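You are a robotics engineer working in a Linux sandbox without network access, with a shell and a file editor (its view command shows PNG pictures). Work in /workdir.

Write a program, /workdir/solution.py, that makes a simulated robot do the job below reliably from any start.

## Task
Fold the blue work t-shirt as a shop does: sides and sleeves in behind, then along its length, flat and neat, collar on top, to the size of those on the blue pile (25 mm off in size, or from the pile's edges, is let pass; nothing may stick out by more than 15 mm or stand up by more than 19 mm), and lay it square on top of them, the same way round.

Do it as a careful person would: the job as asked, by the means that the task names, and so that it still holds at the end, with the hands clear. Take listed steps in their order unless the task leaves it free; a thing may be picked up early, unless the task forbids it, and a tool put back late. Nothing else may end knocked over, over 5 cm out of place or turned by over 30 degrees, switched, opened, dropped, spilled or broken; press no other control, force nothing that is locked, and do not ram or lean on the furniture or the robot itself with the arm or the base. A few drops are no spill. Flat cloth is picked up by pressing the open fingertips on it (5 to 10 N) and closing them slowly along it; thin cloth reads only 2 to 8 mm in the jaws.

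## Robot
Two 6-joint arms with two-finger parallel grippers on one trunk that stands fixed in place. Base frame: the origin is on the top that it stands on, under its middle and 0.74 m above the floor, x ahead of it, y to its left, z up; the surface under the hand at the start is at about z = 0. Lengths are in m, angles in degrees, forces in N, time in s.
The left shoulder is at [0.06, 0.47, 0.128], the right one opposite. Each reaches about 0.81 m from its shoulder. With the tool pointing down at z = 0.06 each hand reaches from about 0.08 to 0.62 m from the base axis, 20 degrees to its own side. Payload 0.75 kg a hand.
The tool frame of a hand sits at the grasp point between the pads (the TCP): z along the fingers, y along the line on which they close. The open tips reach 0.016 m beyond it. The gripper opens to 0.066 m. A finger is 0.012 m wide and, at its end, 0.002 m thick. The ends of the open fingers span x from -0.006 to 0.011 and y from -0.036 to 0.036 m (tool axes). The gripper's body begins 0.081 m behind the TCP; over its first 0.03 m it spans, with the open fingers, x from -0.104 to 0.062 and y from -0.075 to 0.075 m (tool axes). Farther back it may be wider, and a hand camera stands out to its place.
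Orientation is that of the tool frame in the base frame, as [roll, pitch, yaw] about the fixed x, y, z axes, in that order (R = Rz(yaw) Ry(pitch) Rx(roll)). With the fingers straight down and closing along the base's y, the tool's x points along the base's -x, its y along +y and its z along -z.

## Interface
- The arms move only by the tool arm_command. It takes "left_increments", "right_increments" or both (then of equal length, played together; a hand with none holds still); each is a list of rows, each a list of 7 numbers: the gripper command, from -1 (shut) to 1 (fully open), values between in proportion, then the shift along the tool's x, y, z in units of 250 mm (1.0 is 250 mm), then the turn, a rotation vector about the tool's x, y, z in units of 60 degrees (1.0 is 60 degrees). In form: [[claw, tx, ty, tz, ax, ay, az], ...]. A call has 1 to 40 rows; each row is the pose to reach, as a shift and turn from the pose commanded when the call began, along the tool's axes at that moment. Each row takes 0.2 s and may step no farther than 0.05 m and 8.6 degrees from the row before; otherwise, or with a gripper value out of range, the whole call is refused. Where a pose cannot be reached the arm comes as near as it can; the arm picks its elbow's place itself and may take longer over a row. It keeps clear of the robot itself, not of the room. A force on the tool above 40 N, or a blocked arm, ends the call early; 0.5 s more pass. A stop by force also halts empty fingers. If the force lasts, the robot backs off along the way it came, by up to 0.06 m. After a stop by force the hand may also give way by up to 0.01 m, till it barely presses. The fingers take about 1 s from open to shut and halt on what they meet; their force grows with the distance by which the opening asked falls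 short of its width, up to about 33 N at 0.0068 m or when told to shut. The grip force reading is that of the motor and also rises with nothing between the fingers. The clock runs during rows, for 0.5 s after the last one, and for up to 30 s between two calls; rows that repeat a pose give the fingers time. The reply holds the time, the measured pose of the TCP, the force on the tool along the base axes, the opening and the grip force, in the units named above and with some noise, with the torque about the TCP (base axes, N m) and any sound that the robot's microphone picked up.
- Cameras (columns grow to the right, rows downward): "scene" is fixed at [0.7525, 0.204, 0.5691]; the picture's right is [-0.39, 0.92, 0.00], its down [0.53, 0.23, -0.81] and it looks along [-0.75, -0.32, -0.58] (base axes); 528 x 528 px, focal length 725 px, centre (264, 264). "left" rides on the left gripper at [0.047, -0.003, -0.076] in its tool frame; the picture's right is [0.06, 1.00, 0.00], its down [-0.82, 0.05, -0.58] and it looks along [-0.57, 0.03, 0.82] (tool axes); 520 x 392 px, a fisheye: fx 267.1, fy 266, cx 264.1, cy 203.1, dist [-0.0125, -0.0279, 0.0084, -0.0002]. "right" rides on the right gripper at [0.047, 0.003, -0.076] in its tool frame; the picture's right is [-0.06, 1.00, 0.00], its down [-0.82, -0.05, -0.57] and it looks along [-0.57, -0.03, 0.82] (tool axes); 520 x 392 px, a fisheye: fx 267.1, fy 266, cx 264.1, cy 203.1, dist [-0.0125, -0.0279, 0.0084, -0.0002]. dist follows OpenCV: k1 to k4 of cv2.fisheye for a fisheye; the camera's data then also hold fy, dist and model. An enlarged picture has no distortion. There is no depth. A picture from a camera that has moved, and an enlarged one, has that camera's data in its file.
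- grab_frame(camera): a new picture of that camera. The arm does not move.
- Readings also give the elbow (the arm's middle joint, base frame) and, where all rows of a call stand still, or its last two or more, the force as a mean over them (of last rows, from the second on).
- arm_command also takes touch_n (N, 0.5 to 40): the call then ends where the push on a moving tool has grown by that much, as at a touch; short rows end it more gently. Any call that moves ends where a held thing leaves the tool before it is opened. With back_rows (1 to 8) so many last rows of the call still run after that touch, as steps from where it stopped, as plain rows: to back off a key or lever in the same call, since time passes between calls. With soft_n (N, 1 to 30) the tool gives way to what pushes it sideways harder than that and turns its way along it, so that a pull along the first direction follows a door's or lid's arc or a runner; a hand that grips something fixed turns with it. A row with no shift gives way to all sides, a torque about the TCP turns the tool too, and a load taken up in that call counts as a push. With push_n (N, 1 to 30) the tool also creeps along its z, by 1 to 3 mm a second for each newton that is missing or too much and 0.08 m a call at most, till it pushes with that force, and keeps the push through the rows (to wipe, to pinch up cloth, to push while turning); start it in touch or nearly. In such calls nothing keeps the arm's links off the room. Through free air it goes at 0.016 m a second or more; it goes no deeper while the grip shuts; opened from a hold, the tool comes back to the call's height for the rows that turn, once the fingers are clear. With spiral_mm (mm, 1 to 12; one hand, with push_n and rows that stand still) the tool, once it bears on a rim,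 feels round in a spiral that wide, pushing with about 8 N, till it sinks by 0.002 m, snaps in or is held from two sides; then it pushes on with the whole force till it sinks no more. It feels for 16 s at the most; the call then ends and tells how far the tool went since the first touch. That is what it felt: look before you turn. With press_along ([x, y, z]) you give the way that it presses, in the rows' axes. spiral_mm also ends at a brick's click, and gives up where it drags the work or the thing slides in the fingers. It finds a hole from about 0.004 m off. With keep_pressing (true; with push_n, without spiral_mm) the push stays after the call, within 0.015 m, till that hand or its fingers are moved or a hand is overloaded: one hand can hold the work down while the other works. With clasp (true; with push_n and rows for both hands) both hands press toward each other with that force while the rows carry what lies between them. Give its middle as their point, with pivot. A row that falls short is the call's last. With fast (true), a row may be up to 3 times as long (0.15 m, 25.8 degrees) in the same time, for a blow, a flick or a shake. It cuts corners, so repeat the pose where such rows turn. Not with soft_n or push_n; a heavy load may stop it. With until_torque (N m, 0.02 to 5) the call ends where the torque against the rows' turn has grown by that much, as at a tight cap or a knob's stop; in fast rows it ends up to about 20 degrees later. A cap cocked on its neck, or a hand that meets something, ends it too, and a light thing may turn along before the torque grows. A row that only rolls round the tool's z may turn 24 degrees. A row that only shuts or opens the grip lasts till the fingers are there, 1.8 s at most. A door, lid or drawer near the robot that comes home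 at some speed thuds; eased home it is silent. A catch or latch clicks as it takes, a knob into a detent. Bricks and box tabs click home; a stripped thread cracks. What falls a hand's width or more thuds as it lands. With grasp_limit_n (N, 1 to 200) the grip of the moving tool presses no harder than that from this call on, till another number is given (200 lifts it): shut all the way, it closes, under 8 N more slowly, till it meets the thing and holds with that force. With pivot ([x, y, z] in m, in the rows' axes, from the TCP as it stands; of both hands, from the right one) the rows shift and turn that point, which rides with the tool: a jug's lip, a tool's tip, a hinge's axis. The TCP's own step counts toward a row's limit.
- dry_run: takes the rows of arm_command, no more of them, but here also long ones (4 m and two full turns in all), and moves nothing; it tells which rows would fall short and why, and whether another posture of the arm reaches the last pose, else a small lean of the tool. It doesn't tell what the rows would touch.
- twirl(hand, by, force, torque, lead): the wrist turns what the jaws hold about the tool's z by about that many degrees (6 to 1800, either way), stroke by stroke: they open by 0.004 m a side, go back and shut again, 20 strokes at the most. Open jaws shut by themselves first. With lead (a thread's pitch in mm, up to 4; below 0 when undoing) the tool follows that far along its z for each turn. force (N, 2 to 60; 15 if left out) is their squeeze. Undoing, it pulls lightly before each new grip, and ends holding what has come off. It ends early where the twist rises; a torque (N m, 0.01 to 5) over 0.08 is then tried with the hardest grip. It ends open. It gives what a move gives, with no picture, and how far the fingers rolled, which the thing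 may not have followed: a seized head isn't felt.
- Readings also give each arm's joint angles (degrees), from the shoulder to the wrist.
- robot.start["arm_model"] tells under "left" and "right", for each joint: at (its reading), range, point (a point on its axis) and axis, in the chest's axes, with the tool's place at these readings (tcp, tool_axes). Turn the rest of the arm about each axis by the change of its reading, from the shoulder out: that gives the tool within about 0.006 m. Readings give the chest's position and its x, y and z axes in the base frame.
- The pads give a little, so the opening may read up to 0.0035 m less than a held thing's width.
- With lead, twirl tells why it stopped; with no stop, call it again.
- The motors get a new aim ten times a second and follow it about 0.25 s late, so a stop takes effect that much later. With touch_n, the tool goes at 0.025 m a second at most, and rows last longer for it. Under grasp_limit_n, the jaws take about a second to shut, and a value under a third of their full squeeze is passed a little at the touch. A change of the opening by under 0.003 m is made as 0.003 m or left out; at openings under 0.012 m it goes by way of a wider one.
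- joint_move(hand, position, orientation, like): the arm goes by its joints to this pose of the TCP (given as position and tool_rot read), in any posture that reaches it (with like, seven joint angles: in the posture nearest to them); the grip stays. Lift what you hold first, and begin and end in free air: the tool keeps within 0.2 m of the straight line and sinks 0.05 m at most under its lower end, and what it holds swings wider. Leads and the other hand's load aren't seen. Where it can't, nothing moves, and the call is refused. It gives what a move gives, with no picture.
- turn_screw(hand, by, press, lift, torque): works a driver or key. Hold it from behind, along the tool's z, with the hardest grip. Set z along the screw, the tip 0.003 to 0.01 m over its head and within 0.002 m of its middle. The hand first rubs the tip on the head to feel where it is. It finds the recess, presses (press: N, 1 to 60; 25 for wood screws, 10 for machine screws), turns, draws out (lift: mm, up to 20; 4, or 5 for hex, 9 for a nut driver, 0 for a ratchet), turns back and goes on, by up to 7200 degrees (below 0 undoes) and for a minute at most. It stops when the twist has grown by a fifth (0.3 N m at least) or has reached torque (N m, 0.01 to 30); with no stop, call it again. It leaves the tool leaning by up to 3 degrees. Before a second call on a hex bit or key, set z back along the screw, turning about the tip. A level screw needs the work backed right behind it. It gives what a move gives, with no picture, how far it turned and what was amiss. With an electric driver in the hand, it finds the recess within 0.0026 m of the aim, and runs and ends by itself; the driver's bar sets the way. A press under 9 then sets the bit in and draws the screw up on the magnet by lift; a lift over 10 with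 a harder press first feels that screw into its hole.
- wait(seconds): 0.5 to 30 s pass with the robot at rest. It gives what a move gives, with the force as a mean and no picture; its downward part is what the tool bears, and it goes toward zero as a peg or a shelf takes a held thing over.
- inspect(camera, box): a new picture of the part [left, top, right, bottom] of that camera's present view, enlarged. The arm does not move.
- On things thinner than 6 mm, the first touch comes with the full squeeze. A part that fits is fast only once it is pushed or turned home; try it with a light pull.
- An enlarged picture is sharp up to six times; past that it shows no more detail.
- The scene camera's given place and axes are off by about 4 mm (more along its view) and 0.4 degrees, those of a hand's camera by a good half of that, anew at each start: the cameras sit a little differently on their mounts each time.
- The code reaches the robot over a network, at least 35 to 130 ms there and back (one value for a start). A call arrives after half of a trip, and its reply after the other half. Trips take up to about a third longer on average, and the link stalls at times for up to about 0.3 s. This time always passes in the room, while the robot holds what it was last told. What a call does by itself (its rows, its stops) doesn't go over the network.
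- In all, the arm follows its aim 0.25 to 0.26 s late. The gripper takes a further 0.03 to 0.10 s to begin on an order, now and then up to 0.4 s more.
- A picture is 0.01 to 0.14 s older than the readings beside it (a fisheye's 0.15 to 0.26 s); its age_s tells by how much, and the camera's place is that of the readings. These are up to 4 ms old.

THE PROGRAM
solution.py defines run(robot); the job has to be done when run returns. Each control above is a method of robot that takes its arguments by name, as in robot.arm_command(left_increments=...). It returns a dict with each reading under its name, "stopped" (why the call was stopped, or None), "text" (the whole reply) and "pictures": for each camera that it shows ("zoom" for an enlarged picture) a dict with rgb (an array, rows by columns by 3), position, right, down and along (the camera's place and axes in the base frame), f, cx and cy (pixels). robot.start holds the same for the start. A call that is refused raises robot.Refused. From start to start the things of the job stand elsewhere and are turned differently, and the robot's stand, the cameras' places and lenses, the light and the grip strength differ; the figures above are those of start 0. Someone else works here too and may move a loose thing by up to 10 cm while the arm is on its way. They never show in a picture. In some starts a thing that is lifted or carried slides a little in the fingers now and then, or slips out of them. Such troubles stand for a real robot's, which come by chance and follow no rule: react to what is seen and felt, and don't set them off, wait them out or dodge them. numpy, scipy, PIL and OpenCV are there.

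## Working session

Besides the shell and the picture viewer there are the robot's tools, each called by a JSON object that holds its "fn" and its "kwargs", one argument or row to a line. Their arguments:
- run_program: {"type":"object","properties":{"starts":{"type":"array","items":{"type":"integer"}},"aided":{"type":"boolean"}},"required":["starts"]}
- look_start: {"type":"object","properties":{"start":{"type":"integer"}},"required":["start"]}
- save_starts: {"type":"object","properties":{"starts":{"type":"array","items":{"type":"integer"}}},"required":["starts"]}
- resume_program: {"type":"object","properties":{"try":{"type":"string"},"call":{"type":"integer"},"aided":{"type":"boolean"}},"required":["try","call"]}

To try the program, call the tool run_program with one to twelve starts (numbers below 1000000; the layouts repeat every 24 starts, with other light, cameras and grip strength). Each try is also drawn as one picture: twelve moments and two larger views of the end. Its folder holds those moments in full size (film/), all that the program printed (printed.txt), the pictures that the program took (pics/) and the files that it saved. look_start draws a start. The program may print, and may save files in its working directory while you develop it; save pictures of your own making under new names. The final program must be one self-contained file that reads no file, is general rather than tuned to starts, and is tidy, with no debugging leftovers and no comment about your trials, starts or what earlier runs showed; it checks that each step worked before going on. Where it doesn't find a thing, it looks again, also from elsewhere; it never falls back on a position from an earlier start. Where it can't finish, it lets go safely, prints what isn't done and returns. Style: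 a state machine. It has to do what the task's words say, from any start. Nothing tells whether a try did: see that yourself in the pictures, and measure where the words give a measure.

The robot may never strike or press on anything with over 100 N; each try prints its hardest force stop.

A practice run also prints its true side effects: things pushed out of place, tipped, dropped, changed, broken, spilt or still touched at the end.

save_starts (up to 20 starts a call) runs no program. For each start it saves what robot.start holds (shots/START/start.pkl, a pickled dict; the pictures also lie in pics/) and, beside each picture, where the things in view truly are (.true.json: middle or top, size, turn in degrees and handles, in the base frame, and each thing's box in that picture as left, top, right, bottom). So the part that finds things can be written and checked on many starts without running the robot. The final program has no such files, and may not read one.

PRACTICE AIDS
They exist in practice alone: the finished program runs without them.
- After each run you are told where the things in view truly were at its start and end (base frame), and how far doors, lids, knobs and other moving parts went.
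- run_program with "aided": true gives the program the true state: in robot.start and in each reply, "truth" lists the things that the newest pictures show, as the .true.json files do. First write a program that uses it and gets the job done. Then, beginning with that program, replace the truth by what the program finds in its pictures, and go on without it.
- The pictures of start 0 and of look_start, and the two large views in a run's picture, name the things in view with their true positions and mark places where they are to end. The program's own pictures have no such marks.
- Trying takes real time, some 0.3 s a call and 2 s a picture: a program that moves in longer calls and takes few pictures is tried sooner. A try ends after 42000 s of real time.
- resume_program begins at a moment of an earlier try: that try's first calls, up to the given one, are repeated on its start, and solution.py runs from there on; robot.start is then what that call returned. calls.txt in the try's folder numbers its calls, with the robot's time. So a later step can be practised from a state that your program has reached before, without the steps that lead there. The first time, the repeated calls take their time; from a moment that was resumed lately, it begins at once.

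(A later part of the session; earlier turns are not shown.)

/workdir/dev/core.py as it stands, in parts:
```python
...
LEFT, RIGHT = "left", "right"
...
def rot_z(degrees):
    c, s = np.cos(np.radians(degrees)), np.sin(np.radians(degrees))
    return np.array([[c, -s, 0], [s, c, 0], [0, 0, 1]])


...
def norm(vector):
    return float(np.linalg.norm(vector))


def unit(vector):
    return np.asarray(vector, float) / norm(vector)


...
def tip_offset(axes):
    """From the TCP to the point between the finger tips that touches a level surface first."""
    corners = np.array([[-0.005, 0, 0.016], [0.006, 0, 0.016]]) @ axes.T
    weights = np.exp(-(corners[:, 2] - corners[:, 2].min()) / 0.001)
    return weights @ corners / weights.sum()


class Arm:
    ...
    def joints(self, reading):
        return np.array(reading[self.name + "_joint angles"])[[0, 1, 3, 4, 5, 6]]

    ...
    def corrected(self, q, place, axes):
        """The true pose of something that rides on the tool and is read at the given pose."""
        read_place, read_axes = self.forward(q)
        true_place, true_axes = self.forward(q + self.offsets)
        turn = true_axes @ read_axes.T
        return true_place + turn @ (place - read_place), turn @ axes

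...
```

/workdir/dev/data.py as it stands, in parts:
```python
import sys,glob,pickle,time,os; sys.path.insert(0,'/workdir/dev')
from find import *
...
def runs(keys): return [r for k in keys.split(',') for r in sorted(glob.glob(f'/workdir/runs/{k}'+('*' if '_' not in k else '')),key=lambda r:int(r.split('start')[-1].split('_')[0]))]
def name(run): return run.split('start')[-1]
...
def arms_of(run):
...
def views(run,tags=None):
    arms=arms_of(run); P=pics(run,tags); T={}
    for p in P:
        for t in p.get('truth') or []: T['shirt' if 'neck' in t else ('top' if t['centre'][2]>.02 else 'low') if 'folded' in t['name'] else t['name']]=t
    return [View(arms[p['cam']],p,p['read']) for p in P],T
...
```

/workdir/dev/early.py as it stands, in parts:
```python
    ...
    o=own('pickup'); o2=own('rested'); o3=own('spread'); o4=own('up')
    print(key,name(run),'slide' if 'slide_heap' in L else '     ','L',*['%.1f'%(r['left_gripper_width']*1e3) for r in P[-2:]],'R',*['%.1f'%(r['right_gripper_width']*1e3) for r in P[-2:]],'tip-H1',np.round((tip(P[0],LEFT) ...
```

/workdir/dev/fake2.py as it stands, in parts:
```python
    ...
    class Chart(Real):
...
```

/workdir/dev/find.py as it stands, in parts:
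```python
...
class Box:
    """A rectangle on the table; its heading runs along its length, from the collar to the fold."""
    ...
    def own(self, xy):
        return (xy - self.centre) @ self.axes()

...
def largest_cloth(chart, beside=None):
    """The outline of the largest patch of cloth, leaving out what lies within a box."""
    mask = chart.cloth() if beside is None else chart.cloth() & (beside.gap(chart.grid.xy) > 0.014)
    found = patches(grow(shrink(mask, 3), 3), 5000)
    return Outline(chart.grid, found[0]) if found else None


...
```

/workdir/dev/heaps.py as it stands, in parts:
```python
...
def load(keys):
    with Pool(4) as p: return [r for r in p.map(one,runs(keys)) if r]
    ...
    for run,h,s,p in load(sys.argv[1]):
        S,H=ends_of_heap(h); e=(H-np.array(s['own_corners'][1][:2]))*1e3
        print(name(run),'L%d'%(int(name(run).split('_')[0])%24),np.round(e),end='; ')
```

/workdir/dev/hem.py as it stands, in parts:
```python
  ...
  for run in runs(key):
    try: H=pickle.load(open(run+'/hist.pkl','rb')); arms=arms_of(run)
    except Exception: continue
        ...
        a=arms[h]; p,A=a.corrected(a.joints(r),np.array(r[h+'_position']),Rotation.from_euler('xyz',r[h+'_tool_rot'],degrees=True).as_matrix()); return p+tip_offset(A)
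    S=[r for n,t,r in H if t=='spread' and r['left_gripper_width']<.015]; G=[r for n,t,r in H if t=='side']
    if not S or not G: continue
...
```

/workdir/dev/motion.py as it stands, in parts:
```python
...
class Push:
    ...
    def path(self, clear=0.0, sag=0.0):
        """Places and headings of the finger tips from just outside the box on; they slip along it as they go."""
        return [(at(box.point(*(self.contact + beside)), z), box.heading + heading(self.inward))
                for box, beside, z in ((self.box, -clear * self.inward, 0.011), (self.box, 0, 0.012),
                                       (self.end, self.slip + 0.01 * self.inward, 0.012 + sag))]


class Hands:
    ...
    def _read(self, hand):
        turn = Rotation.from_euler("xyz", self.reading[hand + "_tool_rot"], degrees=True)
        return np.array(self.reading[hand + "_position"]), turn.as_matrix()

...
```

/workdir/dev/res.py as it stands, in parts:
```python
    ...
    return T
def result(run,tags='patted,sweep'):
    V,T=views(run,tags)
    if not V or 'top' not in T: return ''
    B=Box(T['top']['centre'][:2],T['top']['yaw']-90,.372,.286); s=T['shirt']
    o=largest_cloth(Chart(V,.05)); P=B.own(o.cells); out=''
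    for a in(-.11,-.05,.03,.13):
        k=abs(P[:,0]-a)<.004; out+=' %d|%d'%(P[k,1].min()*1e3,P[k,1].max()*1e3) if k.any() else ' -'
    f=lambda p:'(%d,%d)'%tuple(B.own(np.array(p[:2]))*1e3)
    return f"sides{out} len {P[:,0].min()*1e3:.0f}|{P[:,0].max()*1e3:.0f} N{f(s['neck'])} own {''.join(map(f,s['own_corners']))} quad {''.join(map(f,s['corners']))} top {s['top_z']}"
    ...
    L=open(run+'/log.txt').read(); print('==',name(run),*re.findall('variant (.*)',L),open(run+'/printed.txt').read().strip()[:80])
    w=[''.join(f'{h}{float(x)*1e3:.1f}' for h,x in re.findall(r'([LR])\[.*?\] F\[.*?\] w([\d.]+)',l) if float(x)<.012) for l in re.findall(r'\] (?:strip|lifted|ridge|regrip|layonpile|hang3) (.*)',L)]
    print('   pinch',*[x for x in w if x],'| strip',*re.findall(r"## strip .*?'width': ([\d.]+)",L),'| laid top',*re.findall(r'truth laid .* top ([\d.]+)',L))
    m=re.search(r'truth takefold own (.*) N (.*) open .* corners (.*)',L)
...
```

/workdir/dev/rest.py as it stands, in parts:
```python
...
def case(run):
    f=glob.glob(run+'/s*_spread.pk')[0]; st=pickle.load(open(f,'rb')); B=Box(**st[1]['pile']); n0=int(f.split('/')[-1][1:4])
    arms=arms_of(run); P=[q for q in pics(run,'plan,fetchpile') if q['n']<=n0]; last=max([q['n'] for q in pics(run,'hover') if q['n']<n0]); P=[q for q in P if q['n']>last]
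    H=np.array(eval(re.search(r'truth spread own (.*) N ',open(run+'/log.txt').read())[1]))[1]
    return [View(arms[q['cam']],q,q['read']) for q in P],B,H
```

View /workdir/viz/s.png

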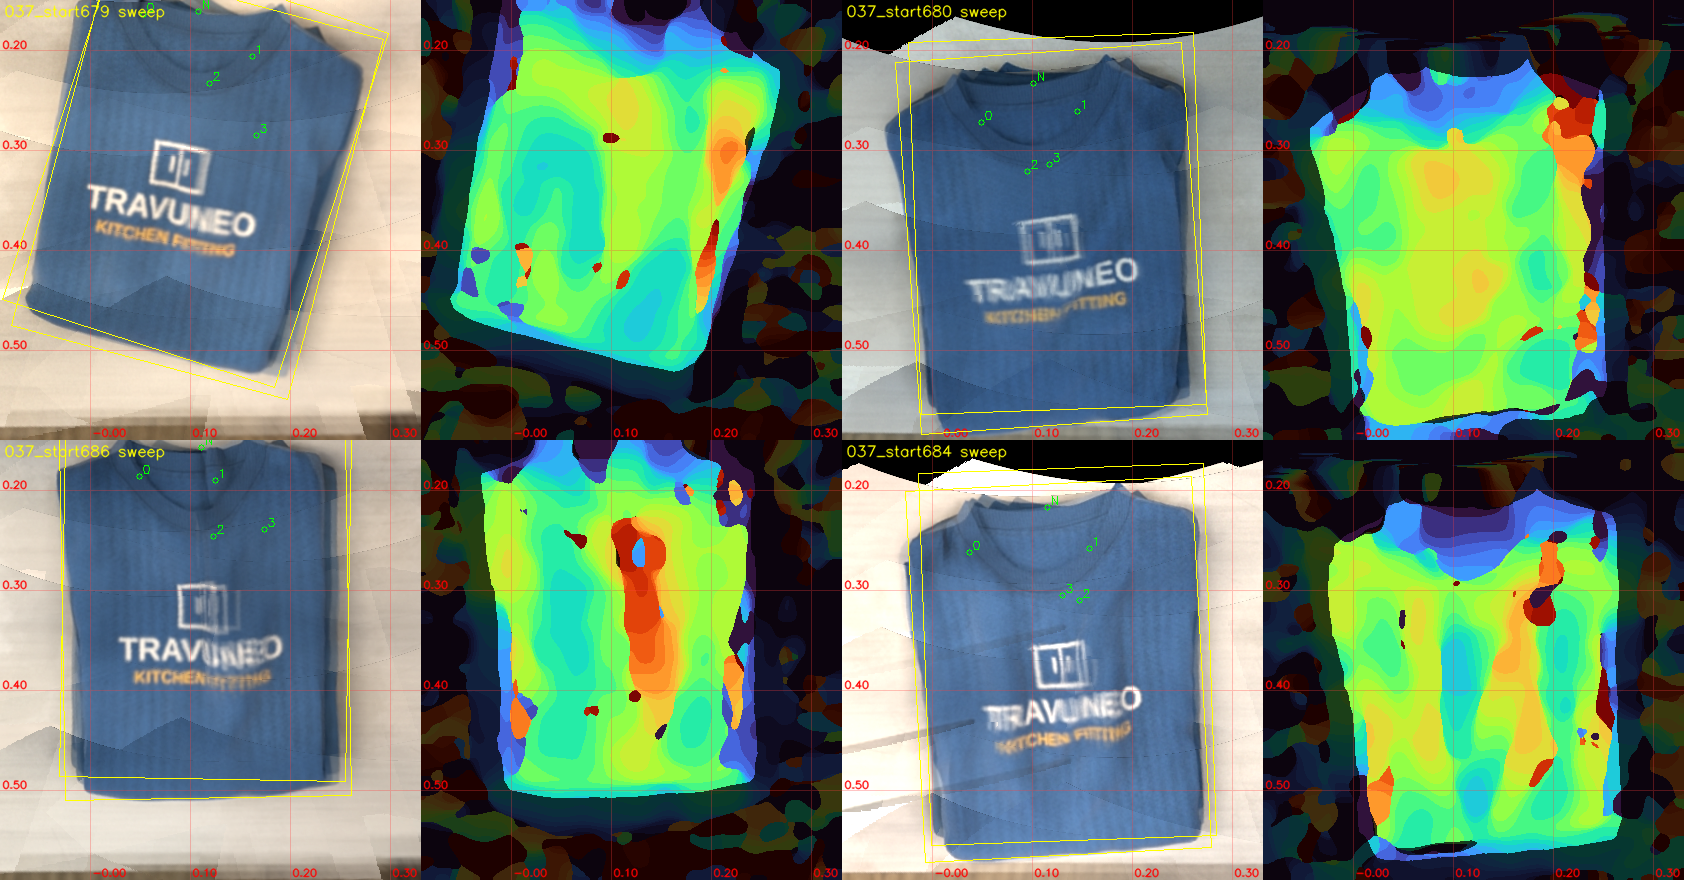

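```bash
cd /workdir && cat > dev/table.py <<'E'
import sys,re; sys.path.insert(0,'/workdir/dev')
from data import *
def cuts(P,S):
    return np.array([(-P[k,1].min(),P[k,1].max()) if k.any() else (np.nan,np.nan) for a in S for k in [abs(P[:,0]-a)<.004]])*1e3
def row(run):
    f=run+'/row.pk'
    if os.path.exists(f): return pickle.load(open(f,'rb'))
    L=open(run+'/log.txt').read(); V,T=views(run,'patted,sweep')
    if not V or 'top' not in T: return None
    H=pickle.load(open(run+'/hist.pkl','rb')); arms=arms_of(run); r={'n':int(name(run))}
    def pose(q,h):
        a=arms[h]; p,A=a.corrected(a.joints(q),np.array(q[h+'_position']),Rotation.from_euler('xyz',q[h+'_tool_rot'],degrees=True).as_matrix()); return p+tip_offset(A),A
    B=Box(T['top']['centre'][:2],T['top']['yaw']-90,.372,.286); s=T['shirt']; P=B.own(largest_cloth(Chart(V,.05)).cells); N=B.own(np.array(s['neck'][:2]))*1e3
    r.update(R=-P[:,1].min()*1e3,L=P[:,1].max()*1e3,C=-P[:,0].min()*1e3,F=P[:,0].max()*1e3,top=s['top_z']*1e3,Nx=N[0],Ny=N[1],yaw=B.heading); r['W']=r['R']+r['L']
    oc=B.own(np.array(s['own_corners'])[:,:2])*1e3; r['hem']=(454+oc[1,1]-oc[0,1])/2
    V,T=views(run,'turn'); s=T['shirt']; o=largest_cloth(Chart(V,.006)); N=np.array(s['neck'][:2]); P=np.c_[o.cells[:,1]-N[1],N[0]-o.cells[:,0]]; a=cuts(P,(.04,.08,.3))
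    r.update(far=a[:2,0].mean(),near=a[:2,1].mean(),sw=a[:2].sum()/2,mw=float(re.search(r"## strip .*?'width': ([\d.]+)",L)[1])*1e3,regrip=int(' regrip' in L or ' ridge' in L))
    oc=np.array(s['own_corners'])*1e3; r['shem']=(454+oc[0,0]-oc[1,0])/2
    p=[q for n,t,q in H if t=='strip' and q['left_gripper_width']<.012][0]; g=[q for n,t,q in H if t=='layonpile'][-1]
    for tag,q in(('p',p),('g',g)):
        (l,A),(rr,Bx)=pose(q,LEFT),pose(q,RIGHT); u=unit(rr-l); r[tag+'half']=norm(l-rr)*500; up=np.array([0,0,1.])-u*u[2]
        r[tag+'tl']=np.degrees(np.arcsin(A[:,2]@u)); r[tag+'tr']=np.degrees(np.arcsin(-Bx[:,2]@u)); r[tag+'dz']=(l-rr)[2]*1e3; r[tag+'wl']=q['left_gripper_width']*1e3; r[tag+'wr']=q['right_gripper_width']*1e3
        if tag=='p':
            k=abs(o.cells[:,1]-l[1]+.01)<.004; r['il']=(l[0]-o.cells[k,0].min())*1e3; r['ir']=(o.cells[k,0].max()-rr[0])*1e3; r['skew']=(l-rr)[1]*1e3; r['len']=((l+rr)[1]/2-N[1])*1e3
    r['twl']=r['gtl']-r['ptl']; r['twr']=r['gtr']-r['ptr']; r['taut']=r['ghalf']-r['phalf']
    q=[q for n,t,q in H if t=='hang2'][-1]; r['zl']=pose(q,LEFT)[0][2]*1e3; r['zr']=pose(q,RIGHT)[0][2]*1e3; r['xr']=pose(q,RIGHT)[0][0]*1e3; r['span']=norm(pose(q,LEFT)[0]-pose(q,RIGHT)[0])*1e3; r['w2l']=q['left_gripper_width']*1e3; r['w2r']=q['right_gripper_width']*1e3
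    r['pw']=float(re.search(r"## pile .*?'width': ([\d.]+)",L)[1])*1e3; r['pl']=float(re.search(r"## pile .*?'length': ([\d.]+)",L)[1])*1e3
    pickle.dump(r,open(f,'wb')); return r
def table(keys): return [r for r in map(row,runs(keys)) if r]
def show(T,K):
    K=K.split(); print(*['%5s'%k for k in K])
    for r in T: print(*['%5.*f'%(k[1:2]=='w' and k[0] in 'pg' and len(k)==3 or k[:2]=='w2',r[k]) for k in K])
    print(*['%5.0f'%np.nanmean([r[k] for r in T]) for k in K]); print(*['%5.1f'%np.nanstd([r[k] for r in T]) for k in K])
def fit(T,y,X):
    X=X.split(); A=np.array([[eval(k,{},r) for k in X] for r in T]); m=A.mean(0); A=np.c_[A-m,np.ones(len(A))]; b=np.array([eval(y,{},r) for r in T]); c=np.linalg.lstsq(A,b,rcond=None)[0]; s=np.sqrt(((A@c-b)**2).sum()/(len(b)-len(c))); e=s*np.sqrt(np.diag(np.linalg.inv(A.T@A)))
    print(y,'= %.1f'%c[-1],*['%+.2f(%.2f)*(%s-%.1f)'%x for x in zip(c,e,X,m)],'| s %.1f of %.1f'%(s,b.std()))
E
python - <<'E'
import sys; sys.path.insert(0,'/workdir/dev')
from table import *
T=[r for r in table('035,036,037') if not r['regrip']]
show(T,'n pw zr span far near mw shem il ir ptl ptr twl twr taut skew gdz gwl gwr W hem R L Nx Ny top')
fit(T,'W','sw il+ir twl+twr taut gwl+gwr'); fit(T,'W','sw mw phalf twl+twr taut gwl gwr ptl ptr'); fit(T,'top','sw far il+ir twl+twr taut gwl+gwr'); fit(T,'hem','shem il+ir twl+twr taut gwl+gwr ptr')
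fit(T,'L-R','il-ir twl-twr skew gdz gwl-gwr yaw'); fit(T,'Ny','il-ir twl-twr skew gdz gwl-gwr yaw far-near')
fit(T,'sw','zr span'); fit(T,'mw','zr+zl span'); fit(T,'Nx','len pl pwl+pwr')
E
```

```text
    n    pw    zr  span   far  near    mw  shem    il    ir   ptl   ptr   twl   twr  taut  skew   gdz   gwl   gwr     W   hem     R     L    Nx    Ny   top
  652   287   313   629   138   145   290   288    35    33    21    20     3     1     5    -8     3   6.6   6.2   343   347   169   173  -184    -1    70
  653   288   316   629   142   137   284   280    36    31    20    21     9     7     5    -9    -0   6.0   5.2   332   317   163   169  -182    20    74
  654   276   300   628   141   133   290   306    45    39    20    20     4    -0     6    -8     5   6.5   6.8   322   326   156   165  -172    20    77
  656   277   300   627   127   155   304   300    35    30    21    20     4    -0     6   -12     7   6.2   4.5   343   356   169   174  -177     3    71
  657   280   306   628   126   170   282   300    42    37    20    20     9     7     7    -4     2   5.0   4.6   340   330   162   178  -182    12    73
  659   277   300   626   117   168   298   314    45    43    20    21     9     6     3   -10     4   6.2   5.0   356   341   178   177  -173    -3    69
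  660   280   305   625   135   143   284   311    37    31    21    19     2     2     4   -11     0   5.9   6.3   328   344   167   161  -185    -6    72
  662   275   297   625   133   138   286   298    45    39    21    19     3     1     5   -11     6   6.1   6.1   334   323   162   172  -179     4    74
  663   278   304   627   132   150   282   294    47    41    22    19     8     8     6   -18     4   6.5   6.7   328   332   174   154  -154    -7    74
  664   279   275   630   114   136   246   264    54    46    27    18     7     1     0   -13     9   6.2   6.0   306   293   152   154  -156    14    73
  665   276   271   630   110   132   254   263    49    45    27    17     3     5     6   -11     1   6.0   6.2   322   310   161   161  -166    10    72
  666   277   273   629   115   131   254   262    51    47    27    18    11     8     1   -11     6   6.0   4.7   297   302   164   133  -165    -1    75
  668   279   280   629   123   128   254   260    48    47    27    18    16    14     1   -13     3   6.6   6.3   313   310   152   160  -169     5    73
  669   287   284   630   129   138   252   280    53    48    28    17    16    13     7   -14     6   6.0   5.3   308   300   142   167  -170    24    73
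  670   280   276   628   119   136   254   258    60    58    28    16     2     6    -1   -10     2   5.3   5.9   299   285   153   146  -170    -5    71
  675   274   269   623   114   131   248   252    62    56    28    17    17    12     5   -11     7   6.6   6.6   278   285   148   130  -159   -27    78
  676   284   284   629   127   140   266   257    51    51    28    22    15    15     4   -14     4   6.5   5.4   309   299   150   159  -170     8    72
  677   288   288   640   136   142   276   268    58    47    27    23    16    13     5    -8     5   5.9   6.7   327   296   157   170  -164    -1    70
  678   275   273   627   121   149   264   260    57    45    27    18    17    12     3    -7     8   6.1   6.3   295   263   138   157  -156    -4    73
  679   275   271   637   120   137   254   252    55    50    29    22    16    13     3    -7     9   5.0   6.1   293   285   155   138  -165   -43    80
  680   278   276   628   110   133   256   266    57    53    27    24    14     7     2    -7    10   6.1   6.1   305   275   160   146  -156    -7    77
  681   280   280   640   125   133   264   266    59    50    29    22     9    12     2   -14     3   6.9   5.9   294   287   153   140  -172    13    74
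  682   278   278   630   133   125   272   269    58    51    26    18    13     8     4   -12     5   6.1   6.1   313   288   150   163  -166    25    73
  683   276   272   637   109   142   262   274    56    53    26    25    13     8     2    -9     4   5.3   5.9   304   300   154   150  -174     9    73
  684   283   281   626   125   141   262   262    62    55    27    24     8     7     1    -4     2   6.0   6.3   295   287   149   147  -162    -3    76
  685   275   273   636   116   137   268   262    64    56    27    23     9     6     1   -10     5   5.0   6.5   293   295   134   159  -171    13    74
  686   275   270   629   117   131   250   270    62    58    26    18    11     5     1    -9     6   6.0   6.0   278   265   147   131  -165    -1    84
  687   279   278   639   122   142   276   260    58    53    28    23    10     5     3    -7     8   5.8   5.2   319   303   156   163  -169    16    72
  670   279   285   630   124   140   269   275    52    46    25    20    10     7     4   -10     5     6     6   313   305   156   157  -169     3    74
 11.0   4.1  14.1   4.6   9.4  10.4  16.0  18.5   8.6   8.1   3.2   2.5   4.9   4.5   2.2   2.9   2.7   0.5   0.6  19.8  24.1  10.1  13.7   8.5  14.3   3.1
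W = 313.3 +0.52(0.21)*(sw-264.3) -0.51(0.22)*(il+ir-97.7) -0.32(0.28)*(twl+twr-17.0) +0.53(1.30)*(taut-3.5) -1.41(2.44)*(gwl+gwr-11.9) | s 11.0 of 19.8
W = 313.3 +0.01(0.33)*(sw-264.3) +0.21(0.40)*(mw-269.0) +0.95(0.56)*(phalf-83.7) -0.12(0.35)*(twl+twr-17.0) +0.61(1.30)*(taut-3.5) +0.23(4.88)*(gwl-6.0) -2.17(3.75)*(gwr-5.9) +0.63(1.69)*(ptl-25.2) -0.02(1.08)*(ptr-20.0) | s 11.0 of 19.8
top = 73.8 -0.11(0.07)*(sw-264.3) +0.08(0.11)*(far-124.1) +0.05(0.06)*(il+ir-97.7) -0.01(0.08)*(twl+twr-17.0) +0.24(0.37)*(taut-3.5) -0.12(0.79)*(gwl+gwr-11.9) | s 3.1 of 3.1
hem = 305.2 +0.36(0.21)*(shem-274.8) -0.76(0.23)*(il+ir-97.7) -0.44(0.33)*(twl+twr-17.0) +1.03(1.42)*(taut-3.5) -0.90(2.65)*(gwl+gwr-11.9) +0.71(0.95)*(ptr-20.0) | s 12.0 of 24.1
L-R = 0.7 +1.35(1.18)*(il-ir-5.3) +0.76(1.63)*(twl-twr-2.5) +0.37(1.06)*(skew--10.0) -0.93(1.67)*(gdz-4.8) -0.64(4.31)*(gwl-gwr-0.1) +0.78(0.78)*(yaw-1.8) | s 14.4 of 13.7
Ny = 3.1 +0.44(0.95)*(il-ir-5.3) +0.37(1.37)*(twl-twr-2.5) -0.01(0.91)*(skew--10.0) -0.26(1.50)*(gdz-4.8) +4.05(3.43)*(gwl-gwr-0.1) +2.21(0.72)*(yaw-1.8) +0.53(0.20)*(far-near--16.0) | s 11.5 of 14.3
sw = 264.3 +0.94(0.11)*(zr-285.4) +0.36(0.32)*(span-630.0) | s 7.5 of 14.7
mw = 269.0 +0.49(0.06)*(zr+zl-581.6) +0.57(0.37)*(span-630.0) | s 8.5 of 16.0
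Nx = -169.1 -1.03(0.57)*(len-348.3) +0.33(0.57)*(pl-350.5) +2.18(1.81)*(pwl+pwr-13.7) | s 7.8 of 8.5
```

```bash
cd /workdir && python - <<'E'
import sys; sys.path.insert(0,'/workdir/dev')
from table import *
T=table('035,036,037')
for r in T:
    run=glob.glob('runs/03[567]_start%d'%r['n'])[0]; L=open(run+'/log.txt').read()
    def own(tag):
        m=re.search(r'truth %s own (.*) N (.*) open'%tag,L); return np.array(eval(m[1])+[eval(m[2])])[:,:2]*1e3
    a=own('takefold'); s=views(run,'patted,sweep')[1]['shirt']; b=np.array(s['own_corners']+[s['neck']])[:,:2]*1e3@rot_z(r['yaw'])[:2,:2]
    a=np.c_[a[:,1],-a[:,0]]; a-=a[4]; b-=b[4]; d=b-a
    r.update(aL=a[2,0],aR=a[3,0],dxL=-d[2,0],dyL=d[2,1],dxR=-d[3,0],dyR=-d[3,1],bL=b[2,0],bR=b[3,0],sum=d[2,1]-d[3,1])
for k in (T[:10],T[10:21],T[21:]): show(k,'n regrip il ir ptl ptr twl twr gwl gwr aL aR bL bR dxL dxR dyL dyR sum W top')
E
```

```text
    n regrip    il    ir   ptl   ptr   twl   twr   gwl   gwr    aL    aR    bL    bR   dxL   dxR   dyL   dyR   sum     W   top
  652     0    35    33    21    20     3     1   6.6   6.2   135   127    71    95    64    32    63    50   113   343    70
  653     0    36    31    20    21     9     7   6.0   5.2   133   131    68    69    65    62    24    87   111   332    74
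  654     0    45    39    20    20     4    -0   6.5   6.8   146   128    93    81    53    47    20    66    86   322    77
  655     1    49    42    22    19     8     8   6.8   7.0   131   118    64    61    67    57    43    87   130   323    84
  656     0    35    30    21    20     4    -0   6.2   4.5   146   124    87    87    59    37    52    95   147   343    71
  657     0    42    37    20    20     9     7   5.0   4.6   152   125    73    87    79    38    67    79   146   340    73
  659     0    45    43    20    21     9     6   6.2   5.0   147   116    84    57    63    59    54    71   125   356    69
  660     0    37    31    21    19     2     2   5.9   6.3   156   114    95    52    61    62    59    76   135   328    72
  661     1    45    31    21    19     8     7   3.4   3.4   161   123    89    68    72    55    81   134   215   325    85
  662     0    45    39    21    19     3     1   6.1   6.1   146   132    76    76    70    56    45   108   153   334    74
  657     0    42    36    21    20     6     4     6     6   145   124    80    73    65    51    51    85   136   334    75
  3.3   0.4   5.0   4.7   0.6   0.7   2.9   3.4   0.9   1.1   9.3   5.8  10.3  13.6   6.9  10.6  18.0  22.1  32.6  10.3   5.3
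    n regrip    il    ir   ptl   ptr   twl   twr   gwl   gwr    aL    aR    bL    bR   dxL   dxR   dyL   dyR   sum     W   top
  663     0    47    41    22    19     8     8   6.5   6.7   143   126    83    75    60    51    21    69    90   328    74
  664     0    54    46    27    18     7     1   6.2   6.0   136   129    81    78    55    51    20    77    98   306    73
  665     0    49    45    27    17     3     5   6.0   6.2   134   133    64    69    70    64    28   100   127   322    72
  666     0    51    47    27    18    11     8   6.0   4.7   146   127    79    70    67    57    41    87   128   297    75
  667     1    52    49    27    17    11     7   6.8   6.5   126   128    61    71    65    57    38    45    83   320    77
  668     0    48    47    27    18    16    14   6.6   6.3   134   131    66    83    68    48    65    67   132   313    73
  669     0    53    48    28    17    16    13   6.0   5.3   139   117    78    93    61    24     4    49    53   308    73
  670     0    60    58    28    16     2     6   5.3   5.9   144   120    82    71    62    49    35    90   125   299    71
  671     1    62    55    26    19     3     4   7.0   6.5   137   125    90    78    47    47    22    52    74   299    72
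  673     1    65    56    25    20    14     5   7.0   6.3   136   127    78    78    58    49     5   121   126   296    76
  674     1    63    57    27    18    16    13   6.8   6.8   135   124    72   109    63    15    33    19    52   271    83
  668     0    55    50    26    18    10     8     6     6   137   126    76    80    61    47    28    71    99   305    74
  3.4   0.5   6.1   5.3   1.7   1.0   5.3   4.0   0.5   0.6   5.3   4.4   8.5  11.3   6.2  13.6  16.4  27.3  29.4  15.0   3.2
    n regrip    il    ir   ptl   ptr   twl   twr   gwl   gwr    aL    aR    bL    bR   dxL   dxR   dyL   dyR   sum     W   top
  675     0    62    56    28    17    17    12   6.6   6.6   127   122    70   101    57    21    65    12    77   278    78
  676     0    51    51    28    22    15    15   6.5   5.4   139   126    89    83    50    43    29    55    84   309    72
  677     0    58    47    27    23    16    13   5.9   6.7   136   129    62    85    74    44    37    60    97   327    70
  678     0    57    45    27    18    17    12   6.1   6.3   125   130    77    77    48    53    28   102   130   295    73
  679     0    55    50    29    22    16    13   5.0   6.1   132   131    67   105    65    26    58     5    63   293    80
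  680     0    57    53    27    24    14     7   6.1   6.1   145   124    87    82    58    42    31    27    58   305    77
  681     0    59    50    29    22     9    12   6.9   5.9   141   122    91    79    50    43    37    98   135   294    74
  682     0    58    51    26    18    13     8   6.1   6.1   139   118    90    67    49    51    -6    96    91   313    73
  683     0    56    53    26    25    13     8   5.3   5.9   152   136    78    84    74    52    54    47   102   304    73
  684     0    62    55    27    24     8     7   6.0   6.3   141   128    95    89    46    39    43    50    93   295    76
  685     0    64    56    27    23     9     6   5.0   6.5   138   124    73    90    65    34    29    58    87   293    74
  686     0    62    58    26    18    11     5   6.0   6.0   150   128    89    83    61    45    50    40    91   278    84
  687     0    58    53    28    23    10     5   5.8   5.2   142   130    79    79    63    51    25    66    91   319    72
  681     0    58    52    27    21    13    10     6     6   139   127    81    85    58    42    37    55    92   300    75
  3.7   0.0   3.5   3.5   0.9   2.6   3.0   3.4   0.6   0.4   7.6   4.6  10.1   9.5   9.2   9.5  17.5  29.5  21.1  13.9   3.7
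```

```bash
cd /workdir && wc -l dev/core.py dev/find.py dev/motion.py dev/job.py dev/devtail.py dev/variants.py dev/build.py && cat dev/build.py dev/variants.py
```

```text
  368 dev/core.py
  306 dev/find.py
  278 dev/motion.py
  425 dev/job.py
   45 dev/devtail.py
    5 dev/variants.py
    8 dev/build.py
 1435 total
"""python dev/build.py [dev] -> solution.py"""
import re,sys
dev=len(sys.argv)>1
parts=[open(f'/workdir/dev/{n}.py').read() for n in('core','find','motion','job')]
s=parts[0]+''.join('\n\n'+re.sub(r'^from \w+ import \*\n+','',p) for p in parts[1:])
if dev: s+='\n\n'+open('/workdir/dev/devtail.py').read()
else: s=re.sub(r'^ *note\(self.*\n','',s,flags=re.M)
open('/workdir/solution.py','w').write(s); print(len(s.split('\n')),'lines')
K='INSET TWIST FIRM LEAN SPAN'.split()
L=[(i,t,f,l,s) for i,t in((.052,16),(.056,12),(.06,9)) for f,l,s in((16,24,.03),(21,24,.02),(21,18,.03),(16,24,.02))]
V=dict(zip(range(676,688),L))
for k,v in zip(K,V.get(n,L[int(os.environ.get('VAR',n%12))])): setattr(job,k,v)
log('variant',*[getattr(job,k) for k in K])
```

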